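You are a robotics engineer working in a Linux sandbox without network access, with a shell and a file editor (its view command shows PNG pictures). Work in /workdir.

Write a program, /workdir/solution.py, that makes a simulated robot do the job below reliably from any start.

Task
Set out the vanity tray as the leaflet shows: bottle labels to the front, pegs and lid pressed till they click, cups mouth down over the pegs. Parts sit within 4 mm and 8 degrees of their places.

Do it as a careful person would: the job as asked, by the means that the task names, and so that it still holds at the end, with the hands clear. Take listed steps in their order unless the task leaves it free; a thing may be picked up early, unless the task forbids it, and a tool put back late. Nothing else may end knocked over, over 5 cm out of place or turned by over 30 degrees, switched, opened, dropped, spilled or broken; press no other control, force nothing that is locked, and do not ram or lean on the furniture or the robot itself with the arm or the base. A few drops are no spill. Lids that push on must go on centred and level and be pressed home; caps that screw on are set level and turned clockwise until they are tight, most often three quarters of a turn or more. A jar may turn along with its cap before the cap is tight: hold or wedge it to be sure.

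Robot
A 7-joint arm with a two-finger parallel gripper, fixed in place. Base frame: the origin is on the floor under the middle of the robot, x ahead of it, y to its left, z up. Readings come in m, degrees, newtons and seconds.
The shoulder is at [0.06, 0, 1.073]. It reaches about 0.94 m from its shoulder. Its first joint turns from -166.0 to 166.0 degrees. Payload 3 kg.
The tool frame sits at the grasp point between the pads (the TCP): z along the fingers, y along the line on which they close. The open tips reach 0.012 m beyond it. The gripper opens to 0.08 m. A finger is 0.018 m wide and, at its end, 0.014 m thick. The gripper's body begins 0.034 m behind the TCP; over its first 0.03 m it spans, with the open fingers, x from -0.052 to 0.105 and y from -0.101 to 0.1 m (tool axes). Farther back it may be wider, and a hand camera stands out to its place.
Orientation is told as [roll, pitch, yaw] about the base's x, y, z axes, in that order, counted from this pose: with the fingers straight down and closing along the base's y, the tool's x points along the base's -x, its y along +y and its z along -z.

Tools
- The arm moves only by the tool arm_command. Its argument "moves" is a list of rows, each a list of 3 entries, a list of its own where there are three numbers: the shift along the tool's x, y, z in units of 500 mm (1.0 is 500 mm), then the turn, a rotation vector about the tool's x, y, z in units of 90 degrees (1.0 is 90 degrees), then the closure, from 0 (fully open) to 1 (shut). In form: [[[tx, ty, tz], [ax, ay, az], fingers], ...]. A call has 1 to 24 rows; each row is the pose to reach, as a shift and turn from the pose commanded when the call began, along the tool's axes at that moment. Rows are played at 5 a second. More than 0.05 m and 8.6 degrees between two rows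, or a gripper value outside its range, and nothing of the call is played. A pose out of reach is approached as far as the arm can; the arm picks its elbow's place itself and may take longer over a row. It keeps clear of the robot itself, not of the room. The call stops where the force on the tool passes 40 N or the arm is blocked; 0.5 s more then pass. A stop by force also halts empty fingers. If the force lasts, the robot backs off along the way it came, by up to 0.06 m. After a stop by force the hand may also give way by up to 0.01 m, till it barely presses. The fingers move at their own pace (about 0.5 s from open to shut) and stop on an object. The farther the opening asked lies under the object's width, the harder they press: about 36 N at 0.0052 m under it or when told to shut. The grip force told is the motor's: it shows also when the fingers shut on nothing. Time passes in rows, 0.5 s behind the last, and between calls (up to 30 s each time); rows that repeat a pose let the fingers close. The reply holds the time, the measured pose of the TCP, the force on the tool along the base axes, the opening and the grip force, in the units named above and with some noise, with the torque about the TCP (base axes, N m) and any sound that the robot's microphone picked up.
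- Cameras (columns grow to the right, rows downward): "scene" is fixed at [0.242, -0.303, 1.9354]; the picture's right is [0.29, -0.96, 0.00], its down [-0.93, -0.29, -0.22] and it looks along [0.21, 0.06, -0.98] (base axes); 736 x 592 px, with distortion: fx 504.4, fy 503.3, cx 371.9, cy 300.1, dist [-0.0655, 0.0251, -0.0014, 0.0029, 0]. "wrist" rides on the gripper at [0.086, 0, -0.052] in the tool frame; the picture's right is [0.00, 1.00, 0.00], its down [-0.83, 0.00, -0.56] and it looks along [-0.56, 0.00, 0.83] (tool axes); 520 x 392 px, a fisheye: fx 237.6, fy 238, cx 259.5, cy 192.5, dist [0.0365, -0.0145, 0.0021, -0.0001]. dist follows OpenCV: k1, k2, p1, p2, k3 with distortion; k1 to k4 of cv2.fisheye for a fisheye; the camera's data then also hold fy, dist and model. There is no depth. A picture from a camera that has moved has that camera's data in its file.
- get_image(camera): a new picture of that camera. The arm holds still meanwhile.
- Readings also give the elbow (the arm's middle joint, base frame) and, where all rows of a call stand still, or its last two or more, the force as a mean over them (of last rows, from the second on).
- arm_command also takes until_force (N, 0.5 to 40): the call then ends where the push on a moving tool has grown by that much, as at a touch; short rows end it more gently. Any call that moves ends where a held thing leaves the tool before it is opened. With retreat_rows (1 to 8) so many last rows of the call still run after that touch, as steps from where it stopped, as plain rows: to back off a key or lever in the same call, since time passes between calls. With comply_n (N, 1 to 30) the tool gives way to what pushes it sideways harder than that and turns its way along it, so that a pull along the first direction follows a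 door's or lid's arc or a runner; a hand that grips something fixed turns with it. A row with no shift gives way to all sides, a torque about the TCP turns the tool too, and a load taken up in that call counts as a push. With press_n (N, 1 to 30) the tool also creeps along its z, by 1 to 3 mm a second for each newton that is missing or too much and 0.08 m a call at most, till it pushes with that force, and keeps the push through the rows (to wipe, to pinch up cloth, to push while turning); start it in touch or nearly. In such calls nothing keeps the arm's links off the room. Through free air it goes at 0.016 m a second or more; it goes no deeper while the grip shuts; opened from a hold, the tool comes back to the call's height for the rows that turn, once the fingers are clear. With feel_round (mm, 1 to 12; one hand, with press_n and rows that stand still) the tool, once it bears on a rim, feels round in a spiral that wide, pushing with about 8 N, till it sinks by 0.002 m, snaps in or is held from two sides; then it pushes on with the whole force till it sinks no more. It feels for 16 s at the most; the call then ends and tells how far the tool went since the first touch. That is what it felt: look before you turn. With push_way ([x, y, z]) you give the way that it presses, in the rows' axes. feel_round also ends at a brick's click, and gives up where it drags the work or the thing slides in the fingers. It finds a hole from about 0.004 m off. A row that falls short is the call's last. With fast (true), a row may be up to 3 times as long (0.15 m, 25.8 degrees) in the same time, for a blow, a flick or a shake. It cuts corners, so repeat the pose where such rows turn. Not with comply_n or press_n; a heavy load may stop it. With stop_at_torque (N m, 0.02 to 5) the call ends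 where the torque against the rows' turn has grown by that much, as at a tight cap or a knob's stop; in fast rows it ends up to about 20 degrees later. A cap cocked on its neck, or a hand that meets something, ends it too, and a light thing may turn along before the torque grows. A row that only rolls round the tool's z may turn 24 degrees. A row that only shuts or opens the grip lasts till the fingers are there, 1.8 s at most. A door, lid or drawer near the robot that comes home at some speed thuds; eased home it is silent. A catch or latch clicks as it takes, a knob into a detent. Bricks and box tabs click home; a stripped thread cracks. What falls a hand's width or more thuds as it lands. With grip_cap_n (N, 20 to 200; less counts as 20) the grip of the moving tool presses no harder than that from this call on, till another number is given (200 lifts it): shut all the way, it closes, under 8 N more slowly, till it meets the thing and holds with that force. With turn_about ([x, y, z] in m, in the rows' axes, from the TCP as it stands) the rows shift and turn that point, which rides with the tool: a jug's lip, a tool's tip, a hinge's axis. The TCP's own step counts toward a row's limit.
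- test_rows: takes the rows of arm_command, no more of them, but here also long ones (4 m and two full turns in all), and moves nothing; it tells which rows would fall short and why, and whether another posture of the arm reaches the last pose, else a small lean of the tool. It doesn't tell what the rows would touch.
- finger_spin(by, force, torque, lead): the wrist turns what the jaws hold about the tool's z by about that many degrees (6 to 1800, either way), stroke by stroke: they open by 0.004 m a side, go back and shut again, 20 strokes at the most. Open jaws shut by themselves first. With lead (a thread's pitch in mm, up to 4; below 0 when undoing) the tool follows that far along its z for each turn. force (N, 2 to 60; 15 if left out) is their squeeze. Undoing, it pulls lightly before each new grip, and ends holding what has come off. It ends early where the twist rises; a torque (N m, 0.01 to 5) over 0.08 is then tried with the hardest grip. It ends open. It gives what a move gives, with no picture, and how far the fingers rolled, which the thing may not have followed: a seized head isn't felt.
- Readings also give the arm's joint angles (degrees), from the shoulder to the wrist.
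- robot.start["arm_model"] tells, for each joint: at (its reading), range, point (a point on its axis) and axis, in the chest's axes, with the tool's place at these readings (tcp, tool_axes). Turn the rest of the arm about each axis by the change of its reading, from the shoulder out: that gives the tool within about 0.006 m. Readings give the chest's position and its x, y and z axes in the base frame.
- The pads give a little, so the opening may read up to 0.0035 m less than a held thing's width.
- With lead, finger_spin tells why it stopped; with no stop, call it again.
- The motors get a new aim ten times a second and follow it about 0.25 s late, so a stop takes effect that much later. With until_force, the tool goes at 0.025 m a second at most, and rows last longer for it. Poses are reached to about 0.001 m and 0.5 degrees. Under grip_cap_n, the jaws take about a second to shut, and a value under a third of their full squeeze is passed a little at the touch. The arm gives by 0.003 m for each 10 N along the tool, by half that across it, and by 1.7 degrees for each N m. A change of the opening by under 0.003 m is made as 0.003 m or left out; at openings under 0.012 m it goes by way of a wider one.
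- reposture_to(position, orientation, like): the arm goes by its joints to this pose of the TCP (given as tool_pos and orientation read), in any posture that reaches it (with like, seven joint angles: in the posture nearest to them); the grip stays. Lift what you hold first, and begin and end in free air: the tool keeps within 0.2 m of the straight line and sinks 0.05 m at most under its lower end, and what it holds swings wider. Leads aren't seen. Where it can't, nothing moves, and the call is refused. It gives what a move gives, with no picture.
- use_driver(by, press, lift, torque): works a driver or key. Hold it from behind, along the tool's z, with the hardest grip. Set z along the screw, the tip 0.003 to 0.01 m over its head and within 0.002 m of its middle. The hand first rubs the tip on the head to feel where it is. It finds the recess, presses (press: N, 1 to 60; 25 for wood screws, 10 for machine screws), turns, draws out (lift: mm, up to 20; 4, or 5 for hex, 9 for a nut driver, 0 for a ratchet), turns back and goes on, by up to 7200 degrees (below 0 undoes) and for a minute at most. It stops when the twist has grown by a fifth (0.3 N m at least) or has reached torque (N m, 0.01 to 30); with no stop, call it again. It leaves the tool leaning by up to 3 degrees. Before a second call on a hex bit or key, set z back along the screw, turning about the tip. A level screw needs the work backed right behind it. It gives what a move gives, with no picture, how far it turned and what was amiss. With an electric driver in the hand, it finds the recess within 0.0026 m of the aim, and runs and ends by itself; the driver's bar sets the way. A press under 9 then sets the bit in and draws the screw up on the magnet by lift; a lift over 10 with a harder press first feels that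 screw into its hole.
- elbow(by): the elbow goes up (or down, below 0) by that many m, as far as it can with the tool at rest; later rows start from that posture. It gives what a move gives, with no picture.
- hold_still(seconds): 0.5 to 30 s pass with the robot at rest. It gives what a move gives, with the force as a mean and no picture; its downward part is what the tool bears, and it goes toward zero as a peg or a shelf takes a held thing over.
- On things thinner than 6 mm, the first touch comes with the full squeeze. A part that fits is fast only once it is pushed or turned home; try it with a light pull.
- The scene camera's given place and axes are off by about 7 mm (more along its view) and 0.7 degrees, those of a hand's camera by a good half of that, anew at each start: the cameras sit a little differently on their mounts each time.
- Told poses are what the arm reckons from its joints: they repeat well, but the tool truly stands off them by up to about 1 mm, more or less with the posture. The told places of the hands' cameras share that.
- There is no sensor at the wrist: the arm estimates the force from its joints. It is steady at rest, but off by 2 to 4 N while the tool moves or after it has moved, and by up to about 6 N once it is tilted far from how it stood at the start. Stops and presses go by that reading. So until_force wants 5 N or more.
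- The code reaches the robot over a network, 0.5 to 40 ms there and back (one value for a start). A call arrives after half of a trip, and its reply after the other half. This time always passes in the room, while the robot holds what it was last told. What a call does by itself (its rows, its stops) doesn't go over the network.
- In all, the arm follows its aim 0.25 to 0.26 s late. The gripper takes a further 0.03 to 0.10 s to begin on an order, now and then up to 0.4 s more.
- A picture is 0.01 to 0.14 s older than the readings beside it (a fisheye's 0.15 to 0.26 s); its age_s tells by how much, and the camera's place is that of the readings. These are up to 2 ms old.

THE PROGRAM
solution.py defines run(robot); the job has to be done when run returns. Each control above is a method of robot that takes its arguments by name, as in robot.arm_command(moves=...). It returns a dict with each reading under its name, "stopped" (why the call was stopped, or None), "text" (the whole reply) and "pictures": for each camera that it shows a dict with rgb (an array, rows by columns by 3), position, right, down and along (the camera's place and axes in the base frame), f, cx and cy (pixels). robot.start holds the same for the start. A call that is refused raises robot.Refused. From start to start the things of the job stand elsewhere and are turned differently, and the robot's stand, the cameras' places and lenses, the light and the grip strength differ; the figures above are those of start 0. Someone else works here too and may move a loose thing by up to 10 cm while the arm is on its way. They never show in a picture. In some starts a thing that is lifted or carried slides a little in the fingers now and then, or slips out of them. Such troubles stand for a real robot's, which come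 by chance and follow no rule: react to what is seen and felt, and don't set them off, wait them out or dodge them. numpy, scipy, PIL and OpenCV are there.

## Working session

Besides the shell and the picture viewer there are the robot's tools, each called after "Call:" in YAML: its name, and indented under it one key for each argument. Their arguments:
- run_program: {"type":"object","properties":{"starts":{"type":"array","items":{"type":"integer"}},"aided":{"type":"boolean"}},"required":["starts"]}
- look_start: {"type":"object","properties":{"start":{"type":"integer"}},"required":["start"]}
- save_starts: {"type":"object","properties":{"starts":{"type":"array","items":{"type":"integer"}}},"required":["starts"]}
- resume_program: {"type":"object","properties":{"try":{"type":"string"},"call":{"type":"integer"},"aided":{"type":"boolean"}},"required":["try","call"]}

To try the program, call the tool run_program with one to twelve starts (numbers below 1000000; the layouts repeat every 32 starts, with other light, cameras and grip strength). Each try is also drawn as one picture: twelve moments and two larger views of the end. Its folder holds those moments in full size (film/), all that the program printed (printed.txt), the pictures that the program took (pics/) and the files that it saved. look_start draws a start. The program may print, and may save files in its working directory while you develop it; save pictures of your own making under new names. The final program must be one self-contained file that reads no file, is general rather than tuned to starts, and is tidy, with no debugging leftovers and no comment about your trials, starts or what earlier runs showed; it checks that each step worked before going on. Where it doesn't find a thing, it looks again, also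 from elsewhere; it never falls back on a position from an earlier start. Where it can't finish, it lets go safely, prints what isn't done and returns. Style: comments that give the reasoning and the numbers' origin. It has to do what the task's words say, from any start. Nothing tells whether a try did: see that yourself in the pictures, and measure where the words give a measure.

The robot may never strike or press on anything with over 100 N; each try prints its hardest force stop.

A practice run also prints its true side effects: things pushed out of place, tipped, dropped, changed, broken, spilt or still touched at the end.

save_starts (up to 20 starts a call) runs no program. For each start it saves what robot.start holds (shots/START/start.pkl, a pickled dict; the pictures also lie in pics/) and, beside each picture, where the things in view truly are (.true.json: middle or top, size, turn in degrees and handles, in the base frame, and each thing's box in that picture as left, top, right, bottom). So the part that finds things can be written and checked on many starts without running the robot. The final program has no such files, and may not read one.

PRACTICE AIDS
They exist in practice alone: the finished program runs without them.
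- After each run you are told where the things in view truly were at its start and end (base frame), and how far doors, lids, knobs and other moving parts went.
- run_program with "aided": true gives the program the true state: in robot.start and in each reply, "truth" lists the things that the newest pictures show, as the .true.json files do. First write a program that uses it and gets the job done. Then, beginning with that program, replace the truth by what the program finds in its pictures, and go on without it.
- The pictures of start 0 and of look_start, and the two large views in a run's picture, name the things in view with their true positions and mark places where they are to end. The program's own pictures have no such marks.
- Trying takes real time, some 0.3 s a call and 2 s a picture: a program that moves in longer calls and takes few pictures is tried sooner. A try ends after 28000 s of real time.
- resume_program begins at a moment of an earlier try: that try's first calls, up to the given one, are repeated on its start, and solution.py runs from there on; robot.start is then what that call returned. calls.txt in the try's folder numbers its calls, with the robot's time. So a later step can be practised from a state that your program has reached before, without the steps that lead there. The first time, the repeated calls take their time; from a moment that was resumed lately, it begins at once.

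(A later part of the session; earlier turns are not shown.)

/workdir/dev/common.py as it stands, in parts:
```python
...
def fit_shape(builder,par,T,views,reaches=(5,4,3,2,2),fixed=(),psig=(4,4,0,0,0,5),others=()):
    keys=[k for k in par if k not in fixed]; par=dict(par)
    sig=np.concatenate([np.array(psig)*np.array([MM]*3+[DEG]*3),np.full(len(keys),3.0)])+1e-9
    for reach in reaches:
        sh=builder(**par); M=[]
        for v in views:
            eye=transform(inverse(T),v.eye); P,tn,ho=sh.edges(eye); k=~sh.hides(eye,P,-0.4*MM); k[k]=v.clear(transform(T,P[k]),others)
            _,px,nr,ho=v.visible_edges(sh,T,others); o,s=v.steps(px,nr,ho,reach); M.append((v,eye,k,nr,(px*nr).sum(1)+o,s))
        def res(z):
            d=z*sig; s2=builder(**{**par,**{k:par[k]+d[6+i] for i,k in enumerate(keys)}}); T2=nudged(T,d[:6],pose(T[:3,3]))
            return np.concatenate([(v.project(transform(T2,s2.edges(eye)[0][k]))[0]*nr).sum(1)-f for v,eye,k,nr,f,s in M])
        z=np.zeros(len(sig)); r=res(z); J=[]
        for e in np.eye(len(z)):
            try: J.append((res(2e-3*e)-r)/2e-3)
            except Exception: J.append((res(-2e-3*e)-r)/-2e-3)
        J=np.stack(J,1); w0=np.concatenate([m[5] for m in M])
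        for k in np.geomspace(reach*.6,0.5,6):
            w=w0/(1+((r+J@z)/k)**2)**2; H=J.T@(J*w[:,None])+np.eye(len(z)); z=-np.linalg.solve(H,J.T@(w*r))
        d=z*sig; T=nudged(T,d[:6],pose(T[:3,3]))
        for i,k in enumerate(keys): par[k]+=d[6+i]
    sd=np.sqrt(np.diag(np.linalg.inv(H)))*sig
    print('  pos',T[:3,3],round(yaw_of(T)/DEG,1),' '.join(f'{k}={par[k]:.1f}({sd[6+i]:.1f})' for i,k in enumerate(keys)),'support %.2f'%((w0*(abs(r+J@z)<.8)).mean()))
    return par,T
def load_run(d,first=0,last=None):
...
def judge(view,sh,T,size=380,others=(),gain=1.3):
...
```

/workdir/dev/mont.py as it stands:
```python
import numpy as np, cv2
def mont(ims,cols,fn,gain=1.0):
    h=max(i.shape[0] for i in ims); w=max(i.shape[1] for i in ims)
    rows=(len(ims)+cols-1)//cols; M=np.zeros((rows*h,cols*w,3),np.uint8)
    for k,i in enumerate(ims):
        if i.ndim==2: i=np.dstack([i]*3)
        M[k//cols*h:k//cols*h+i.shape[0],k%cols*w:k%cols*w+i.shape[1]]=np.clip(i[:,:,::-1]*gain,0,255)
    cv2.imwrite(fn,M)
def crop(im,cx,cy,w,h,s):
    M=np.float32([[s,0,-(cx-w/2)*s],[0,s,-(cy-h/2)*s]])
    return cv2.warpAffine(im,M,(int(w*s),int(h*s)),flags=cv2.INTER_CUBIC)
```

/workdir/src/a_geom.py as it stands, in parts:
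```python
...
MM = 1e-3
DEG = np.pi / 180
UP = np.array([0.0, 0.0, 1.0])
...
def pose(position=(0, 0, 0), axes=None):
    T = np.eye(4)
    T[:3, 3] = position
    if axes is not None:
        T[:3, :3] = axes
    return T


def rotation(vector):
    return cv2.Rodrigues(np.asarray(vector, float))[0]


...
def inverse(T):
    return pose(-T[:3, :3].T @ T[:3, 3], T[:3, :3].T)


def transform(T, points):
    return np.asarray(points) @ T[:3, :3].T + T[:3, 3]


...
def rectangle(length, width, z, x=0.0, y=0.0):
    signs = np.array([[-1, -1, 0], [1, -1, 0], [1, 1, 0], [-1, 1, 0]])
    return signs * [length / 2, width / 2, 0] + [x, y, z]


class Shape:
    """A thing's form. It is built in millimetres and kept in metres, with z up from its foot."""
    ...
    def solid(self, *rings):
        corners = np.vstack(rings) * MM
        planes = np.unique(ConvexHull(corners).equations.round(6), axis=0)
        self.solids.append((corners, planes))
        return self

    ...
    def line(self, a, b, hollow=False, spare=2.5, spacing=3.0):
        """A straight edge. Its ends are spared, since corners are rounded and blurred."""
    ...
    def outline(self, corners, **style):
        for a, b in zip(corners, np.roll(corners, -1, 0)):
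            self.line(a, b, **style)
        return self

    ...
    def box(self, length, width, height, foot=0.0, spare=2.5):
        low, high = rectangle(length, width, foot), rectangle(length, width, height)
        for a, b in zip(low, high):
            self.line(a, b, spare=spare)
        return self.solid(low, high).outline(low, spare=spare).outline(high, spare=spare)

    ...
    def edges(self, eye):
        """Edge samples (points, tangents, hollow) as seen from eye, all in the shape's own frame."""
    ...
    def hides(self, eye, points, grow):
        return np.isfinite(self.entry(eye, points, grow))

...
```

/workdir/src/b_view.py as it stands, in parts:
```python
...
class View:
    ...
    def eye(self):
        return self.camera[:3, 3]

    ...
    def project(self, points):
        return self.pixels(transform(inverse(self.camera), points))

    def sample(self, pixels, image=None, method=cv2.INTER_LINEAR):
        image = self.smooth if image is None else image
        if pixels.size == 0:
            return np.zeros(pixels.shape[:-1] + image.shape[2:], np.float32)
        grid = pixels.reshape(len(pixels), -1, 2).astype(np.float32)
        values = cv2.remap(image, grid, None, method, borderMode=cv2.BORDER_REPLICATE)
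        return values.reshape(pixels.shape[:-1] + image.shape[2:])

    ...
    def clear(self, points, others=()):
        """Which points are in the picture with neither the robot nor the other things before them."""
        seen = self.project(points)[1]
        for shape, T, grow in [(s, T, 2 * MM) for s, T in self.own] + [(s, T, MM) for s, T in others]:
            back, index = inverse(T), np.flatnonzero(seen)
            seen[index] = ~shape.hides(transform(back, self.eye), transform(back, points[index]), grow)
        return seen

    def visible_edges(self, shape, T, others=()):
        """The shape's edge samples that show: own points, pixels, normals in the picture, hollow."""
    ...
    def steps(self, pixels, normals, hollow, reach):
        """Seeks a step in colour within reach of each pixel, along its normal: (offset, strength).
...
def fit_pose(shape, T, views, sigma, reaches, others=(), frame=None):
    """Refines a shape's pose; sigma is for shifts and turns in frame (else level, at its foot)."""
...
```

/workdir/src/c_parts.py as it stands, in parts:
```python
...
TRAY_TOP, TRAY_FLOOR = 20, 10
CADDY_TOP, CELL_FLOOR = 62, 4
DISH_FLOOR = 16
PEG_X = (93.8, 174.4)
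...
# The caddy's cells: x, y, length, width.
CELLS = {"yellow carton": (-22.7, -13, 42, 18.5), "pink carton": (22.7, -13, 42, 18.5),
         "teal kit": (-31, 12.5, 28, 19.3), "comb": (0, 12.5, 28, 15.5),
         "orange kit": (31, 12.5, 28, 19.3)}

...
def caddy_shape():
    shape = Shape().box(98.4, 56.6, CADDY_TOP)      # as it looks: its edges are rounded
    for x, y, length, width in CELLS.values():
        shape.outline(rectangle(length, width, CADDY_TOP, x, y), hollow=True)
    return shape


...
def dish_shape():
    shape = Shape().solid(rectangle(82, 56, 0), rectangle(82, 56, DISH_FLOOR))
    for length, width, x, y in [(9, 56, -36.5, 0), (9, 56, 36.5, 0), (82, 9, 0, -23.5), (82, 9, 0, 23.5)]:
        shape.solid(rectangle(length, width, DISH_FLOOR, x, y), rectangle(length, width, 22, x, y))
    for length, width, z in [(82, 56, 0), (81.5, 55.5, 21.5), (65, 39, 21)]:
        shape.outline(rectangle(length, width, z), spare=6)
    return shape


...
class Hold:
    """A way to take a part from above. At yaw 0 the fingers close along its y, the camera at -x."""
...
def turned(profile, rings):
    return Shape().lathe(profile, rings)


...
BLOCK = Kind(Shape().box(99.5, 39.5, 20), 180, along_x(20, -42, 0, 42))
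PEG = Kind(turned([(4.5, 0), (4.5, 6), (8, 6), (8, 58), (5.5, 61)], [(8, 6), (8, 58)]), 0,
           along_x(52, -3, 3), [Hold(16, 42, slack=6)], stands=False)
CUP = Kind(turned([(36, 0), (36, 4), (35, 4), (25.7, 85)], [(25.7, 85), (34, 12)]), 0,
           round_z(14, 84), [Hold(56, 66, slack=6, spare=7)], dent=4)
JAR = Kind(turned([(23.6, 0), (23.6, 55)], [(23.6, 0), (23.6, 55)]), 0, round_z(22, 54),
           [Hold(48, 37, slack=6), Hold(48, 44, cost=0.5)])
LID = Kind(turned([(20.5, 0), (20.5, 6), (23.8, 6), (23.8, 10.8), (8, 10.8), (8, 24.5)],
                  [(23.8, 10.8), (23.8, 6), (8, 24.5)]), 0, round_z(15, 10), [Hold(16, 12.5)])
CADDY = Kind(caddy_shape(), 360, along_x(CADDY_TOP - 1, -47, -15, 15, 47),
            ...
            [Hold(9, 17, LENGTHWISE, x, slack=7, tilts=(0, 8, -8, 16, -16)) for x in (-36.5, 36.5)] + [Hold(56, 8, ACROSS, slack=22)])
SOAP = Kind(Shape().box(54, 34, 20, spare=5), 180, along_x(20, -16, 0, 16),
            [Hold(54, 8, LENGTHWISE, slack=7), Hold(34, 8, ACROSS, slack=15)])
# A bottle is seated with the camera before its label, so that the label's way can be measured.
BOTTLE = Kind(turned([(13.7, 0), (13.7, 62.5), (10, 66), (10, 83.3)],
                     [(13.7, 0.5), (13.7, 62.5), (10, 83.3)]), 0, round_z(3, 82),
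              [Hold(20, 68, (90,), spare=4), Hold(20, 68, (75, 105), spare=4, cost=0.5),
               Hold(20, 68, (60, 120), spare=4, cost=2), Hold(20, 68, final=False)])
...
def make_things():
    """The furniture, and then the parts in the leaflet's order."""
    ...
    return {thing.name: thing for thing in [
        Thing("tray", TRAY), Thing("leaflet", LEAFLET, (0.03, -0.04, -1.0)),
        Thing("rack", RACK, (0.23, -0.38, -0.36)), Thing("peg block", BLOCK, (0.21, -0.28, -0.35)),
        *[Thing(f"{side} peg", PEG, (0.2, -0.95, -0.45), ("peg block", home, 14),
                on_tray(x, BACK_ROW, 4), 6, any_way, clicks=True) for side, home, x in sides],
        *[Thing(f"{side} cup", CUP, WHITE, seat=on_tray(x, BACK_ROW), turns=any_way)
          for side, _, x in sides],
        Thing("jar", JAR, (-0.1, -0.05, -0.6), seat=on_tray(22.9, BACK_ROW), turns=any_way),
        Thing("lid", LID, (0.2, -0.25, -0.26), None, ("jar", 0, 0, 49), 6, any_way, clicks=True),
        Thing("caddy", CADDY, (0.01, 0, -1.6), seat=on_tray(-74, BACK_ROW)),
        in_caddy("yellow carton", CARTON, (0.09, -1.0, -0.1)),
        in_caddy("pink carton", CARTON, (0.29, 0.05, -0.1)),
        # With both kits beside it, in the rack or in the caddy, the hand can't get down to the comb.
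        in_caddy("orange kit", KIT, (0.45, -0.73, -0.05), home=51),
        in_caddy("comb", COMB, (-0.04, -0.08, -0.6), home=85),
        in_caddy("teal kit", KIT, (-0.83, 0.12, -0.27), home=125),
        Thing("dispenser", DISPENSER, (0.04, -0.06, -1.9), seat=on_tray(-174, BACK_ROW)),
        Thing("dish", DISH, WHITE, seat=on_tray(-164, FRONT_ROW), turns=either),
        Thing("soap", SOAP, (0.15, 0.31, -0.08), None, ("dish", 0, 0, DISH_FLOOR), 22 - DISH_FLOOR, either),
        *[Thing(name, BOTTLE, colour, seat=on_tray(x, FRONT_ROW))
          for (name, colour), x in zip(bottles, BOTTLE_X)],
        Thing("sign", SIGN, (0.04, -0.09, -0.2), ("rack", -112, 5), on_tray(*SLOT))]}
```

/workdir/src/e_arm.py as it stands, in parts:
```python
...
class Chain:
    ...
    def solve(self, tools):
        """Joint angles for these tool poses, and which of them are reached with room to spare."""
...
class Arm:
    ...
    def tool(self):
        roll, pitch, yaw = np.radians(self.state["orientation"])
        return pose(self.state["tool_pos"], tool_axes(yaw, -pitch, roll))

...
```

View /workdir/tmp/o.png

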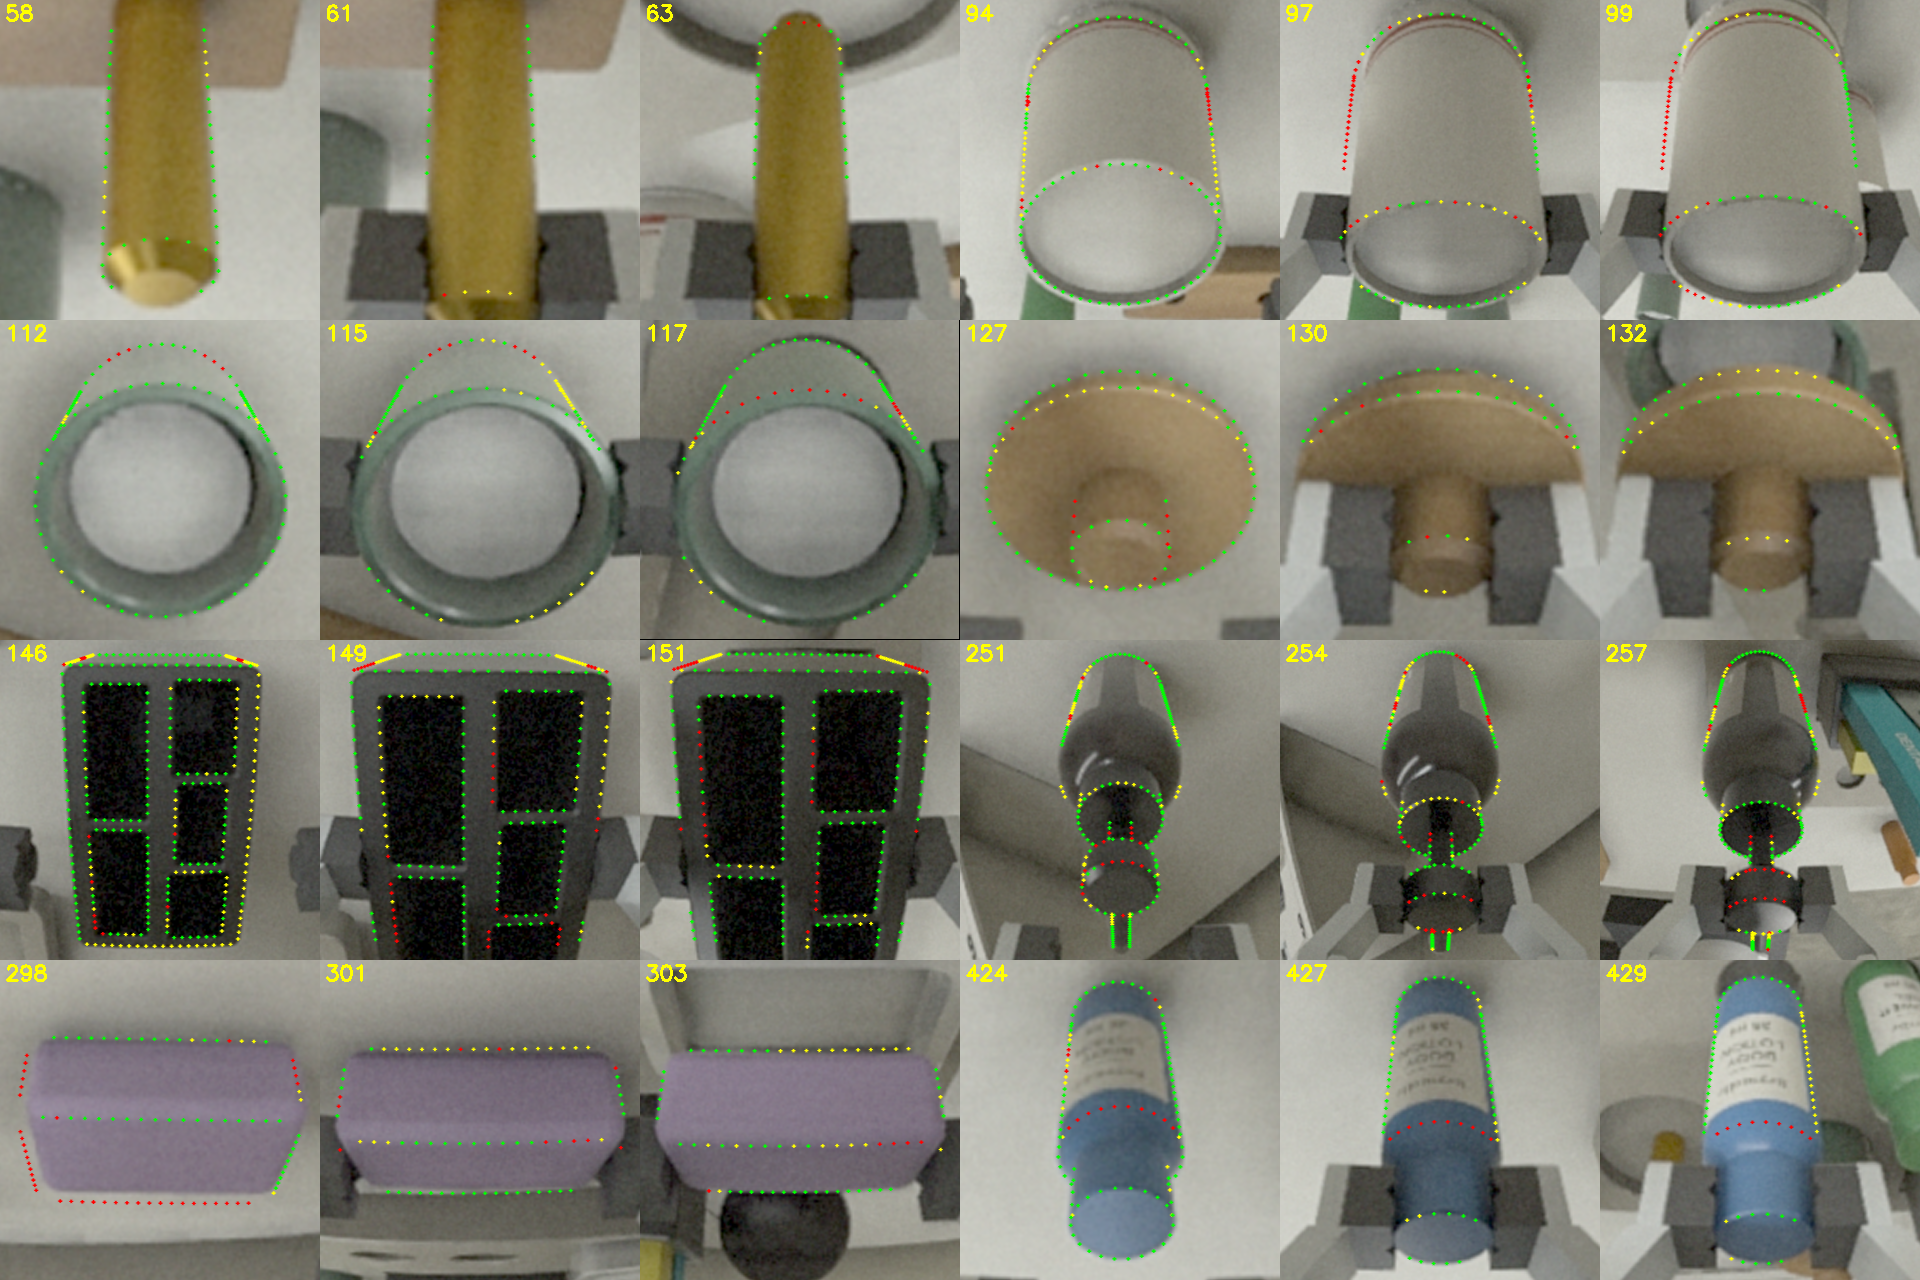

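```bash
cd /workdir; cat >> dev/common.py <<'E'
def fit_groups(builder,par,groups,reaches=(4,3,2,2),fixed=()):
    """groups: [ [(view, T_world)], psig, others(list per view) ]; each group's poses move together in the part's own frame"""
    keys=[k for k in par if k not in fixed]; par=dict(par); G=len(groups)
    sig=np.concatenate([np.array(g[1])*np.array([MM]*3+[DEG]*3) for g in groups]+[np.full(len(keys),2.0)])+1e-9
    D=[np.eye(4) for g in groups]
    for reach in reaches:
        sh=builder(**par); M=[]
        for gi,g in enumerate(groups):
            for v,T0,others in g[0]:
                T=T0@D[gi]; eye=transform(inverse(T),v.eye); P,tn,ho=sh.edges(eye); k=~sh.hides(eye,P,-0.4*MM); k[k]=v.clear(transform(T,P[k]),others)
                _,px,nr,ho=v.visible_edges(sh,T,others); o,s=v.steps(px,nr,ho,reach); M.append((gi,T,v,eye,k,nr,(px*nr).sum(1)+o,s))
        def res(z):
            d=z*sig; s2=builder(**{**par,**{k:par[k]+d[6*G+i] for i,k in enumerate(keys)}})
            return np.concatenate([(v.project(transform(T@pose(d[6*gi:6*gi+3],rotation(d[6*gi+3:6*gi+6])),s2.edges(eye)[0][k]))[0]*nr).sum(1)-f for gi,T,v,eye,k,nr,f,s in M])
        z=np.zeros(len(sig)); r=res(z); J=[]
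        for e in np.eye(len(z)):
            try: J.append((res(2e-3*e)-r)/2e-3)
            except Exception: J.append((res(-2e-3*e)-r)/-2e-3)
        J=np.stack(J,1); w0=np.concatenate([m[-1] for m in M])
        for k in np.geomspace(reach*.6,0.5,6):
            w=w0/(1+((r+J@z)/k)**2)**2; H=J.T@(J*w[:,None])+np.eye(len(z)); z=-np.linalg.solve(H,J.T@(w*r))
        d=z*sig
        for gi in range(G): D[gi]=D[gi]@pose(d[6*gi:6*gi+3],rotation(d[6*gi+3:6*gi+6]))
        for i,k in enumerate(keys): par[k]+=d[6*G+i]
    sd=np.sqrt(np.diag(np.linalg.inv(H)))*sig
    print('  ',' '.join(f'{k}={par[k]:.1f}({sd[6*G+i]:.1f})' for i,k in enumerate(keys)),'support %.2f'%((w0*(abs(r+J@z)<.8)).mean()), [ (x[:3,3]*1000).round(1).tolist() for x in D])
    return par,D
def groups_of(V,n,W):
    """hover view; closed+gauge views (same pose in the hand); later views of it seated"""
    idx=[i for i,v in enumerate(V) if v.meta['holding']==n]
    oth=lambda v:[(W[k].kind.shape,p) for k,p in v.meta['poses'].items() if k!=n and p is not None]
    hv=V[idx[0]-1]; held=V[idx[0]+1].meta['held']; yaw=3 if W[n].kind.period else 0
    G=[([(hv,V[idx[0]].meta['poses'][n],oth(hv))],(2,2,.2,0,0,yaw)),([(V[i],V[i].tool@held,oth(V[i])) for i in idx[:2]],(2,2,.3,.2,.2,yaw))]
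    T=V[min(idx[-1]+2,len(V)-1)].meta['poses'][n]
    later=[v for v in V[idx[-1]+1:] if np.linalg.norm(v.eye-T[:3,3])<0.24 and len(v.visible_edges(W[n].kind.shape,T,oth(v))[0])>30]
    later=later[:1]+later[1::max(1,len(later)//6)]
    return G+[([(v,T,oth(v)) for v in later],(2,2,.5,0.2,0.2,yaw))]
E
cat > tmp/a.py <<'E'
exec(open('/workdir/dev/common.py').read())
L,V=load_run('runs/011_start0'); W=make_things(); ims=[]
def run(names,b,par,fixed=(),drop=()):
    G=[g for n in names for k,g in enumerate(groups_of(V,n,W)) if k not in drop]
    print(names); par,D=fit_groups(b,par,G,fixed=fixed)
    for g,d in list(zip(G,D))[-3:]:
        for v,T,o in g[0][-1:]: ims.append(judge(v,b(**par),T@d,320,o,gain=0))
run(['right peg'],lambda rs,zs,r,z1,rt,zt: turned([(rs,0),(rs,zs),(r,zs),(r,z1),(rt,zt)],[(rs,0),(r,zs),(r,z1),(rt,zt)]),dict(rs=4.5,zs=6,r=8,z1=58,rt=5.5,zt=61))
run(['conditioner','shower gel','body lotion'],lambda r,rb,z1,rc,z2,rt,zt: turned([(r,0),(r,z1),(rc,z2),(rc,zt)],[(rb,0.5),(rt,zt)]),dict(r=13.7,rb=13.7,z1=62.5,rc=10,z2=66,rt=10,zt=83.3),fixed=('z1','z2'))
run(['soap'],lambda l,w,h,f: Shape().box(l,w,h,foot=f,spare=5),dict(l=52,w=32,h=19,f=1),drop=(2,))
run(['lid'],lambda r,z0,z1,rk,zk: turned([(20.5,0),(20.5,z0),(r,z0),(r,z1),(rk,z1),(rk,zk)],[(r,z1),(r,z0),(rk,zk)]),dict(r=23.8,z0=6,z1=10.8,rk=8,zk=24.5))
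run(['jar'],lambda r,rt,h,ri: turned([(r,0),(r,h)],[(r,0),(rt,h)]),dict(r=23.6,rt=23.6,h=55,ri=1),fixed=('ri',),drop=(2,))
run(['right cup'],lambda r0,r1,h,rs,zs,rr,zr: turned([(36,0),(36,4),(r0,4),(r1,h)],[(r1,h),(rs,zs),(rr,zr)]),dict(r0=35,r1=25.7,h=85,rs=34,zs=12,rr=36,zr=1),drop=(1,),fixed=('zr',))
def cad(l,w,lb,wb,h,x1,y1,l1,w1,x2,y2,l2,w2,w3):
    s=Shape().solid(rectangle(l,w,0),rectangle(l,w,h)).outline(rectangle(lb,wb,0),spare=5).outline(rectangle(l,w,h),spare=5)
    for x,y,a,b in [(-x1,y1,l1,w1),(x1,y1,l1,w1),(-x2,y2,l2,w2),(x2,y2,l2,w2),(0,y2,l2,w3)]: s.outline(rectangle(a,b,h,x,y),hollow=True)
    return s
run(['caddy'],cad,dict(l=98.4,w=56.6,lb=98.4,wb=56.6,h=62,x1=22.7,y1=-13,l1=42,w1=18.5,x2=31,y2=12.5,l2=28,w2=19.3,w3=15.5))
mont(ims,6,'tmp/o.png')
E
python3 tmp/a.py
```

```text
['right peg']
   rs=4.8(0.4) zs=5.2(0.7) r=7.9(0.1) z1=58.3(0.3) rt=5.1(0.2) zt=61.4(0.3) support 0.69 [[0.0, 0.4, -0.1], [-0.0, -0.4, 0.4], [1.6, 0.5, 0.1]]
['conditioner', 'shower gel', 'body lotion']
   r=14.1(0.0) rb=13.8(0.2) rc=10.6(0.1) rt=9.9(0.1) zt=83.5(0.2) support 0.80 [[-0.2, -0.0, 0.0], [0.1, -0.1, 0.1], [0.2, -0.8, 0.2], [-0.1, 0.2, -0.1], [-0.3, -0.1, 0.1], [0.9, -0.1, 0.7], [0.2, 0.2, -0.1], [0.1, 0.1, -0.0], [-0.5, -0.7, -0.1]]
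['soap']
   l=52.3(0.5) w=29.5(0.4) h=19.7(0.5) f=1.5(0.7) support 0.68 [[1.2, 1.7, -0.1], [-1.3, 1.4, 0.4]]
['lid']
   r=23.8(0.1) z0=7.8(0.3) z1=11.6(0.3) rk=8.0(0.1) zk=25.3(0.3) support 0.81 [[1.0, -0.3, 0.0], [0.7, -0.2, 0.0], [0.4, 0.1, -0.2]]
['jar']
   r=24.2(0.2) rt=23.9(0.2) h=54.4(0.8) support 0.79 [[-0.5, -0.0, -0.1], [-0.2, -0.6, 0.4]]
['right cup']
   r0=34.3(0.1) r1=26.3(0.1) h=85.3(0.3) rs=33.5(0.1) zs=12.5(0.4) rr=35.6(0.3) support 0.53 [[-1.0, -0.5, 0.0], [-2.6, 0.4, -0.0]]
['caddy']
   l=99.8(0.2) w=57.8(0.1) lb=99.5(0.3) wb=56.6(2.0) h=61.6(0.2) x1=23.2(0.1) y1=-13.5(0.1) l1=42.5(0.2) w1=19.0(0.1) x2=31.3(0.1) y2=12.6(0.1) l2=28.4(0.1) w2=19.6(0.1) w3=15.7(0.2) support 0.72 [[0.4, 0.3, 0.1], [0.5, 0.3, -0.4], [1.0, -1.7, 0.4]]
```

View /workdir/tmp/o.png

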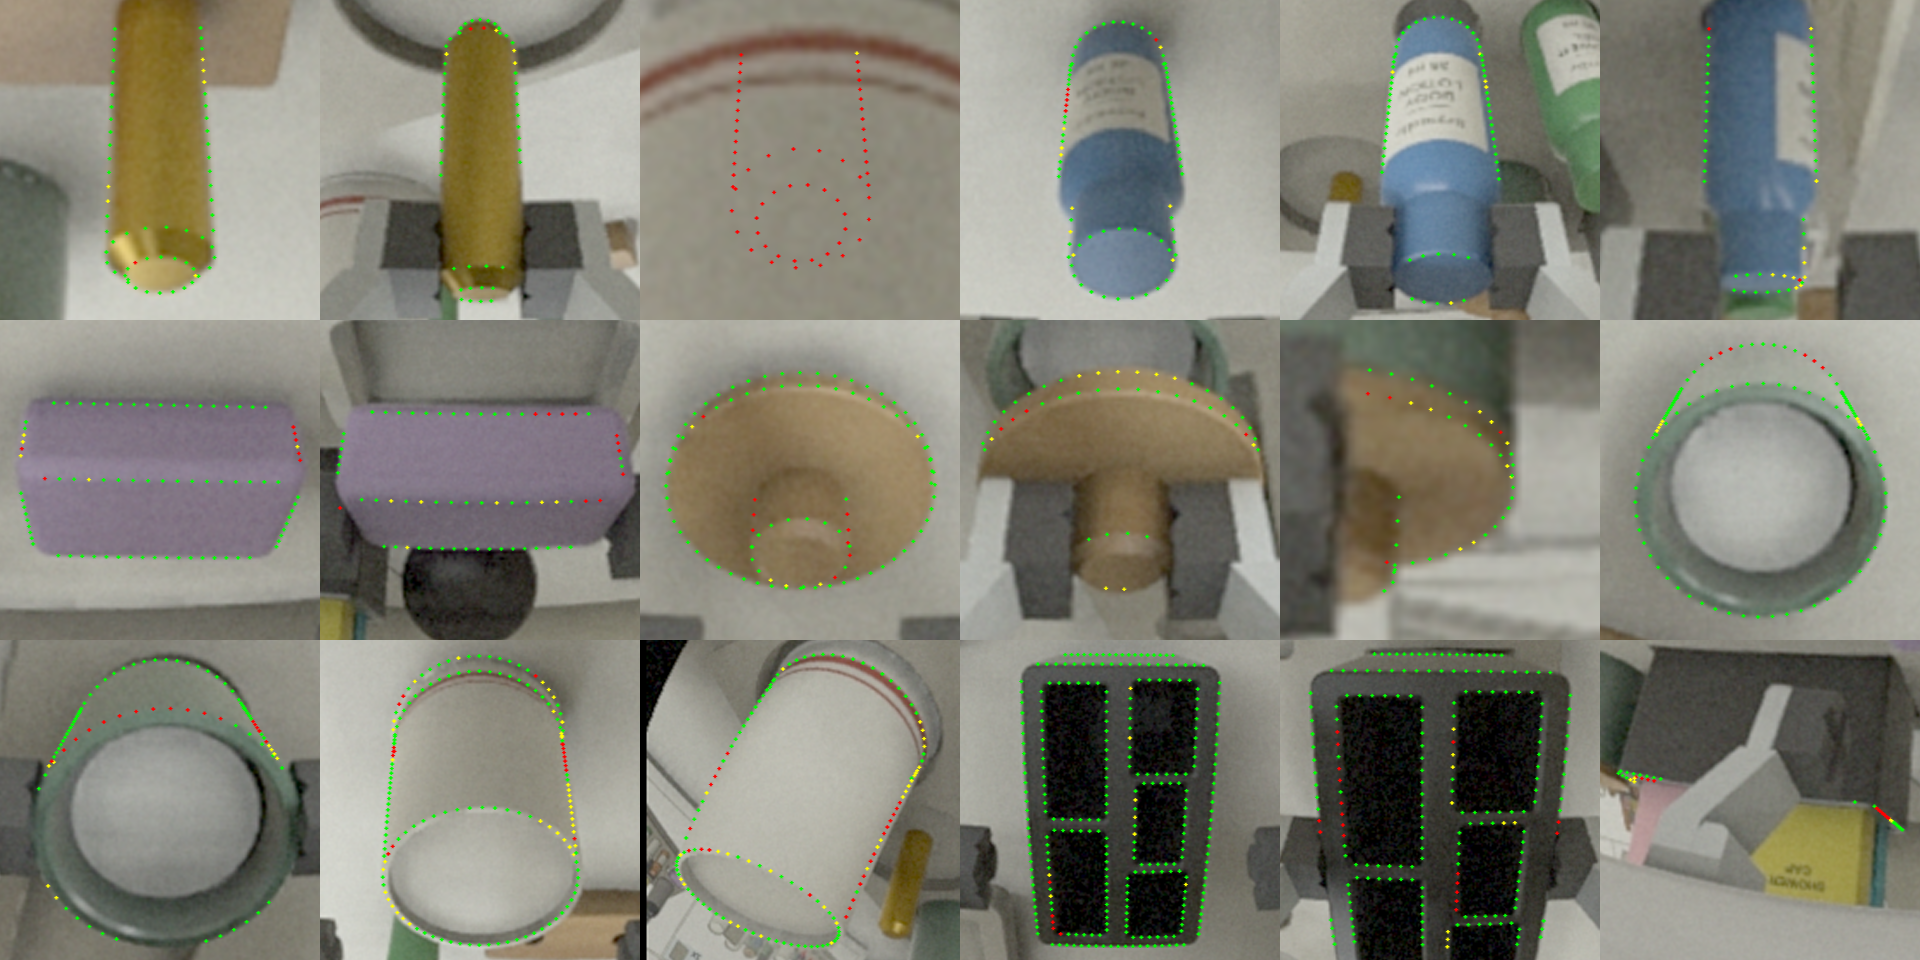

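```bash
cd /workdir; python3 - <<'E'
def sub(f,a,b):
    s=open(f).read(); assert s.count(a)==1,(f,a,s.count(a)); open(f,'w').write(s.replace(a,b))
f='src/c_parts.py'
sub(f,"CADDY_TOP, CELL_FLOOR = 62, 4\nDISH_FLOOR = 16","CADDY_TOP, CELL_FLOOR = 62, 5\nDISH_TOP, DISH_FLOOR = 22, 14")
sub(f,'''CELLS = {"yellow carton": (-22.7, -13, 42, 18.5), "pink carton": (22.7, -13, 42, 18.5),
         "teal kit": (-31, 12.5, 28, 19.3), "comb": (0, 12.5, 28, 15.5),
         "orange kit": (31, 12.5, 28, 19.3)}''','''CELLS = {"yellow carton": (-23.2, -13.4, 42.5, 19), "pink carton": (23.2, -13.4, 42.5, 19),
         "teal kit": (-31.3, 12.6, 28.4, 19.6), "comb": (0, 12.6, 28.4, 15.7),
         "orange kit": (31.3, 12.6, 28.4, 19.6)}''')
sub(f,'''    shape = Shape().box(98.4, 56.6, CADDY_TOP)      # as it looks: its edges are rounded
''','''    foot, top = rectangle(99.6, 57.6, 0), rectangle(99.6, 57.6, CADDY_TOP)
    shape = Shape().solid(foot, top).outline(foot, spare=5).outline(top, spare=5)
''')
sub(f,"rectangle(length, width, 22, x, y))","rectangle(length, width, DISH_TOP, x, y))")
sub(f,"22 - DISH_FLOOR","DISH_TOP - DISH_FLOOR")
sub(f,"turned([(4.5, 0), (4.5, 6), (8, 6), (8, 58), (5.5, 61)], [(8, 6), (8, 58)])","turned([(4.8, 0), (4.8, 6), (8, 6), (8, 58.3), (5.1, 61.4)],\n                  [(4.8, 0), (8, 58.3), (5.1, 61.4)])")
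sub(f,"turned([(36, 0), (36, 4), (35, 4), (25.7, 85)], [(25.7, 85), (34, 12)])","turned([(36, 0), (36, 4), (34.3, 4), (26.3, 85.3)], [(26.3, 85.3), (33.6, 12.5)])")
sub(f,"turned([(23.6, 0), (23.6, 55)], [(23.6, 0), (23.6, 55)])","turned([(24, 0), (24, 55)], [(24, 0), (23.9, 55)])")
sub(f,'''(23.8, 10.8), (8, 10.8), (8, 24.5)],
                  [(23.8, 10.8), (23.8, 6), (8, 24.5)])''','''(23.8, 11.5), (8, 11.5), (8, 25.3)],
                  [(23.8, 11.5), (23.8, 7.3), (8, 25.3)])''')
sub(f,"[Hold(16, 12.5)]","[Hold(16, 13.5)]")
sub(f,'("jar", 0, 0, 49)','("jar", 0, 0, 50)')
sub(f,"Shape().box(54, 34, 20, spare=5)","Shape().box(52.3, 30.5, 19.5, foot=1.2, spare=5)")
sub(f,'''turned([(13.7, 0), (13.7, 62.5), (10, 66), (10, 83.3)],
                     [(13.7, 0.5), (13.7, 62.5), (10, 83.3)])''','''turned([(14, 0), (14, 63), (10.4, 67), (10.4, 83.5)], [(13.9, 0.5), (10, 83.5)])''')
E
cat > tmp/a.py <<'E'
exec(open('/workdir/dev/common.py').read())
L,V=load_run('runs/011_start0'); W=make_things(); ims=[]
for i,v in enumerate(V):
    c=v.meta['call']
    if c in (315,382,384,387,389,392,395,397,403,405,408,410,422,424,427,429,440):
        n='shampoo' if c<379 else 'conditioner' if c<=403 else 'shower gel' if c<=422 else 'body lotion'
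        nxt=V[min(i+1,len(V)-1)].meta
        T=v.tool@nxt['held'] if v.meta['holding']==n else nxt['poses'][n]
        T,f=fit_pose(BOTTLE.shape,T,[v],[MM,MM,.5*MM,.3*DEG,.3*DEG,0],(3,2,2))
        e=transform(inverse(T),v.eye); a0=np.arctan2(e[0],-e[1])
        A=a0+np.arange(-85,85,0.5)*DEG; H=np.arange(60,18,-0.2)
        N=np.stack([np.sin(A),-np.cos(A),0*A],1)
        im=v.sample(v.project(transform(T,(14.2*N[None]+H[:,None,None]*UP)*MM))[0],v.rgb,cv2.INTER_CUBIC)
        im=np.clip(im*230/np.percentile(im[:,100:240],90),0,255).astype(np.uint8).copy(); cv2.line(im,(170,0),(170,12),(255,0,0),1); cv2.putText(im,str(c),(5,20),0,0.6,(255,255,0),2); ims.append(im)
mont(ims,5,'tmp/o.png')
E
python3 tmp/a.py
```

```text
(no output)
```

View /workdir/tmp/o.png

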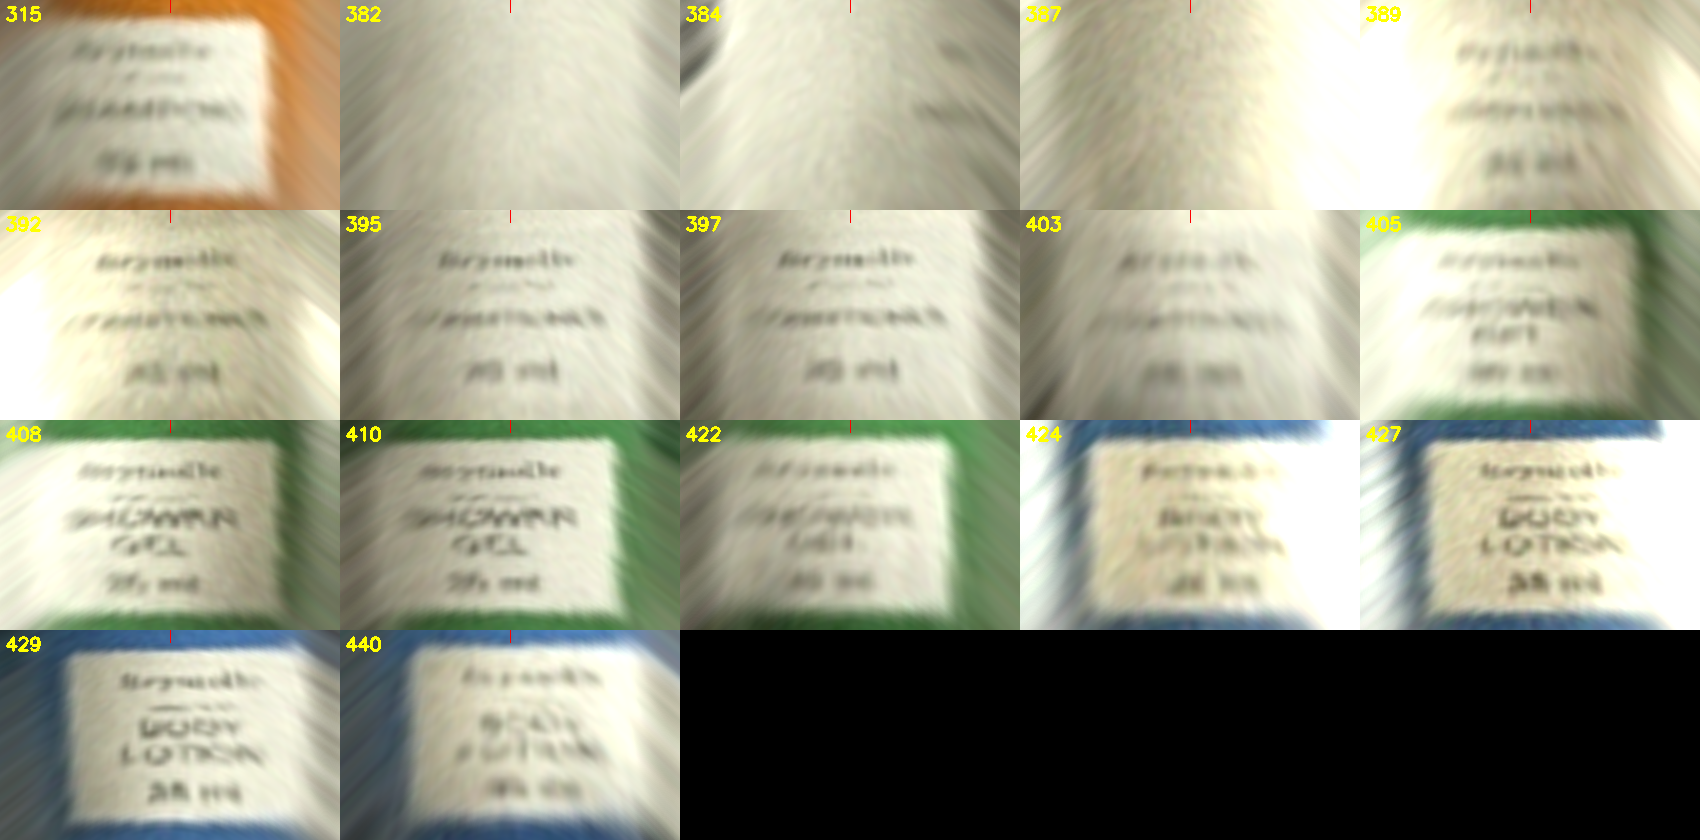

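```bash
cd /workdir; cat > tmp/a.py <<'E'
exec(open('/workdir/dev/common.py').read())
L,V=load_run('runs/011_start0')
for v in V:
    if v.meta['call'] in (63,65,117,257,259,429,449,460): print(v.meta['call'],type(v.meta['truth']),str(v.meta['truth'])[:700]); print([t['name'] for t in v.meta['truth']])
E
python3 tmp/a.py
```

```text
63 <class 'list'> [{'name': 'hand wash dispenser', 'centre': [0.822, -0.07, 0.835], 'size': [0.058, 0.066, 0.191], 'yaw': 38.0, 'tilt': 0, 'foot_top_z': [0.74, 0.931]}, {'name': 'amenity caddy', 'centre': [0.399, 0.023, 0.771], 'size': [0.1, 0.058, 0.062], 'yaw': 1.0, 'tilt': 0, 'foot_top_z': [0.74, 0.802]}, {'name': 'shower cap carton', 'centre': [0.369, 0.271, 0.79], 'size': [0.04, 0.016, 0.1], 'yaw': -90.0, 'tilt': 0, 'foot_top_z': [0.74, 0.84]}, {'name': 'cotton bud carton', 'centre': [0.351, -0.246, 0.79], 'size': [0.04, 0.016, 0.1], 'yaw': 107.0, 'tilt': 0, 'foot_top_z': [0.74, 0.84]}, {'name': 'teal dental kit', 'centre': [0.62, 0.16, 0.84], 'size': [0.026, 0.017, 0.19], 'yaw': 0.0, 'tilt': 0, 'foot_to
['hand wash dispenser', 'amenity caddy', 'shower cap carton', 'cotton bud carton', 'teal dental kit', 'comb carton', 'orange dental kit', 'welcome sign', 'rinse cup', 'rinse cup', 'shampoo miniature', 'conditioner miniature', 'shower gel miniature', 'body lotion miniature', 'china soap dish', 'lavender soap']
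65 <class 'list'> [{'name': 'hand wash dispenser', 'centre': [0.822, -0.07, 0.835], 'size': [0.058, 0.066, 0.191], 'yaw': 38.0, 'tilt': 0, 'foot_top_z': [0.74, 0.931]}, {'name': 'amenity caddy', 'centre': [0.399, 0.023, 0.771], 'size': [0.1, 0.058, 0.062], 'yaw': 1.0, 'tilt': 0, 'foot_top_z': [0.74, 0.802]}, {'name': 'shower cap carton', 'centre': [0.369, 0.271, 0.79], 'size': [0.04, 0.016, 0.1], 'yaw': -90.0, 'tilt': 0, 'foot_top_z': [0.74, 0.84]}, {'name': 'cotton bud carton', 'centre': [0.351, -0.246, 0.79], 'size': [0.04, 0.016, 0.1], 'yaw': 107.0, 'tilt': 0, 'foot_top_z': [0.74, 0.84]}, {'name': 'teal dental kit', 'centre': [0.62, 0.16, 0.84], 'size': [0.026, 0.017, 0.19], 'yaw': 0.0, 'tilt': 0, 'foot_to
['hand wash dispenser', 'amenity caddy', 'shower cap carton', 'cotton bud carton', 'teal dental kit', 'comb carton', 'orange dental kit', 'welcome sign', 'rinse cup', 'rinse cup', 'shampoo miniature', 'conditioner miniature', 'shower gel miniature', 'body lotion miniature', 'china soap dish', 'lavender soap']
117 <class 'list'> [{'name': 'hand wash dispenser', 'centre': [0.822, -0.07, 0.835], 'size': [0.058, 0.066, 0.191], 'yaw': 38.0, 'tilt': 0, 'foot_top_z': [0.74, 0.931]}, {'name': 'amenity caddy', 'centre': [0.399, 0.023, 0.771], 'size': [0.1, 0.058, 0.062], 'yaw': 1.0, 'tilt': 0, 'foot_top_z': [0.74, 0.802]}, {'name': 'shower cap carton', 'centre': [0.369, 0.271, 0.79], 'size': [0.04, 0.016, 0.1], 'yaw': -90.0, 'tilt': 0, 'foot_top_z': [0.74, 0.84]}, {'name': 'cotton bud carton', 'centre': [0.351, -0.246, 0.79], 'size': [0.04, 0.016, 0.1], 'yaw': 107.0, 'tilt': 0, 'foot_top_z': [0.74, 0.84]}, {'name': 'teal dental kit', 'centre': [0.62, 0.16, 0.84], 'size': [0.026, 0.017, 0.19], 'yaw': 0.0, 'tilt': 0, 'foot_to
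['hand wash dispenser', 'amenity caddy', 'shower cap carton', 'cotton bud carton', 'teal dental kit', 'comb carton', 'orange dental kit', 'welcome sign', 'rinse cup', 'rinse cup', 'shampoo miniature', 'conditioner miniature', 'shower gel miniature', 'body lotion miniature', 'china soap dish', 'lavender soap']
257 <class 'list'> [{'name': 'hand wash dispenser', 'centre': [0.593, -0.074, 0.871], 'size': [0.058, 0.066, 0.191], 'yaw': -90.0, 'tilt': 0, 'foot_top_z': [0.775, 0.967]}, {'name': 'amenity caddy', 'centre': [0.595, -0.175, 0.781], 'size': [0.1, 0.058, 0.062], 'yaw': -90.0, 'tilt': 0, 'foot_top_z': [0.75, 0.812]}, {'name': 'shower cap carton', 'centre': [0.582, -0.151, 0.805], 'size': [0.04, 0.016, 0.1], 'yaw': -90.0, 'tilt': 0, 'foot_top_z': [0.755, 0.855]}, {'name': 'cotton bud carton', 'centre': [0.582, -0.198, 0.805], 'size': [0.04, 0.016, 0.1], 'yaw': 90.0, 'tilt': 0, 'foot_top_z': [0.755, 0.855]}, {'name': 'teal dental kit', 'centre': [0.607, -0.145, 0.85], 'size': [0.026, 0.017, 0.19], 'yaw': -90.0, 't
['hand wash dispenser', 'amenity caddy', 'shower cap carton', 'cotton bud carton', 'teal dental kit', 'comb carton', 'orange dental kit', 'welcome sign', 'rinse cup', 'rinse cup', 'shampoo miniature', 'conditioner miniature', 'shower gel miniature', 'body lotion miniature', 'china soap dish', 'lavender soap']
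259 <class 'list'> [{'name': 'hand wash dispenser', 'centre': [0.591, -0.074, 0.86], 'size': [0.058, 0.066, 0.191], 'yaw': -90.0, 'tilt': 2, 'foot_top_z': [0.764, 0.957]}, {'name': 'amenity caddy', 'centre': [0.595, -0.175, 0.781], 'size': [0.1, 0.058, 0.062], 'yaw': -90.0, 'tilt': 0, 'foot_top_z': [0.75, 0.812]}, {'name': 'shower cap carton', 'centre': [0.582, -0.151, 0.805], 'size': [0.04, 0.016, 0.1], 'yaw': -90.0, 'tilt': 0, 'foot_top_z': [0.755, 0.855]}, {'name': 'cotton bud carton', 'centre': [0.582, -0.198, 0.805], 'size': [0.04, 0.016, 0.1], 'yaw': 90.0, 'tilt': 0, 'foot_top_z': [0.755, 0.855]}, {'name': 'teal dental kit', 'centre': [0.607, -0.145, 0.85], 'size': [0.026, 0.017, 0.19], 'yaw': -90.0, 'ti
['hand wash dispenser', 'amenity caddy', 'shower cap carton', 'cotton bud carton', 'teal dental kit', 'comb carton', 'orange dental kit', 'welcome sign', 'rinse cup', 'rinse cup', 'shampoo miniature', 'conditioner miniature', 'shower gel miniature', 'body lotion miniature', 'china soap dish', 'lavender soap']
429 <class 'list'> [{'name': 'hand wash dispenser', 'centre': [0.715, -0.104, 0.776], 'size': [0.058, 0.066, 0.191], 'yaw': -105.0, 'tilt': 103, 'foot_top_z': [0.712, 0.84]}, {'name': 'amenity caddy', 'centre': [0.595, -0.175, 0.781], 'size': [0.1, 0.058, 0.062], 'yaw': -90.0, 'tilt': 0, 'foot_top_z': [0.75, 0.812]}, {'name': 'shower cap carton', 'centre': [0.582, -0.151, 0.805], 'size': [0.04, 0.016, 0.1], 'yaw': -90.0, 'tilt': 0, 'foot_top_z': [0.755, 0.855]}, {'name': 'cotton bud carton', 'centre': [0.582, -0.198, 0.805], 'size': [0.04, 0.016, 0.1], 'yaw': 90.0, 'tilt': 0, 'foot_top_z': [0.755, 0.855]}, {'name': 'teal dental kit', 'centre': [0.607, -0.145, 0.85], 'size': [0.026, 0.017, 0.19], 'yaw': -90.0, 
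['hand wash dispenser', 'amenity caddy', 'shower cap carton', 'cotton bud carton', 'teal dental kit', 'comb carton', 'orange dental kit', 'welcome sign', 'rinse cup', 'rinse cup', 'shampoo miniature', 'conditioner miniature', 'shower gel miniature', 'body lotion miniature', 'china soap dish', 'lavender soap']
449 <class 'list'> [{'name': 'hand wash dispenser', 'centre': [0.715, -0.104, 0.776], 'size': [0.058, 0.066, 0.191], 'yaw': -105.0, 'tilt': 103, 'foot_top_z': [0.712, 0.84]}, {'name': 'amenity caddy', 'centre': [0.595, -0.175, 0.781], 'size': [0.1, 0.058, 0.062], 'yaw': -90.0, 'tilt': 0, 'foot_top_z': [0.75, 0.812]}, {'name': 'shower cap carton', 'centre': [0.582, -0.151, 0.805], 'size': [0.04, 0.016, 0.1], 'yaw': -90.0, 'tilt': 0, 'foot_top_z': [0.755, 0.855]}, {'name': 'cotton bud carton', 'centre': [0.582, -0.198, 0.805], 'size': [0.04, 0.016, 0.1], 'yaw': 90.0, 'tilt': 0, 'foot_top_z': [0.755, 0.855]}, {'name': 'teal dental kit', 'centre': [0.607, -0.145, 0.85], 'size': [0.026, 0.017, 0.19], 'yaw': -90.0, 
['hand wash dispenser', 'amenity caddy', 'shower cap carton', 'cotton bud carton', 'teal dental kit', 'comb carton', 'orange dental kit', 'welcome sign', 'rinse cup', 'rinse cup', 'shampoo miniature', 'conditioner miniature', 'shower gel miniature', 'body lotion miniature', 'china soap dish', 'lavender soap']
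460 <class 'list'> [{'name': 'hand wash dispenser', 'centre': [0.715, -0.104, 0.776], 'size': [0.058, 0.066, 0.191], 'yaw': -105.0, 'tilt': 103, 'foot_top_z': [0.712, 0.84]}, {'name': 'amenity caddy', 'centre': [0.595, -0.175, 0.781], 'size': [0.1, 0.058, 0.062], 'yaw': -90.0, 'tilt': 0, 'foot_top_z': [0.75, 0.812]}, {'name': 'shower cap carton', 'centre': [0.582, -0.151, 0.805], 'size': [0.04, 0.016, 0.1], 'yaw': -90.0, 'tilt': 0, 'foot_top_z': [0.755, 0.855]}, {'name': 'cotton bud carton', 'centre': [0.582, -0.198, 0.805], 'size': [0.04, 0.016, 0.1], 'yaw': 90.0, 'tilt': 0, 'foot_top_z': [0.755, 0.855]}, {'name': 'teal dental kit', 'centre': [0.607, -0.145, 0.85], 'size': [0.026, 0.017, 0.19], 'yaw': -90.0, 
['hand wash dispenser', 'amenity caddy', 'shower cap carton', 'cotton bud carton', 'teal dental kit', 'comb carton', 'orange dental kit', 'welcome sign', 'rinse cup', 'rinse cup', 'shampoo miniature', 'conditioner miniature', 'shower gel miniature', 'body lotion miniature', 'china soap dish', 'lavender soap']
```

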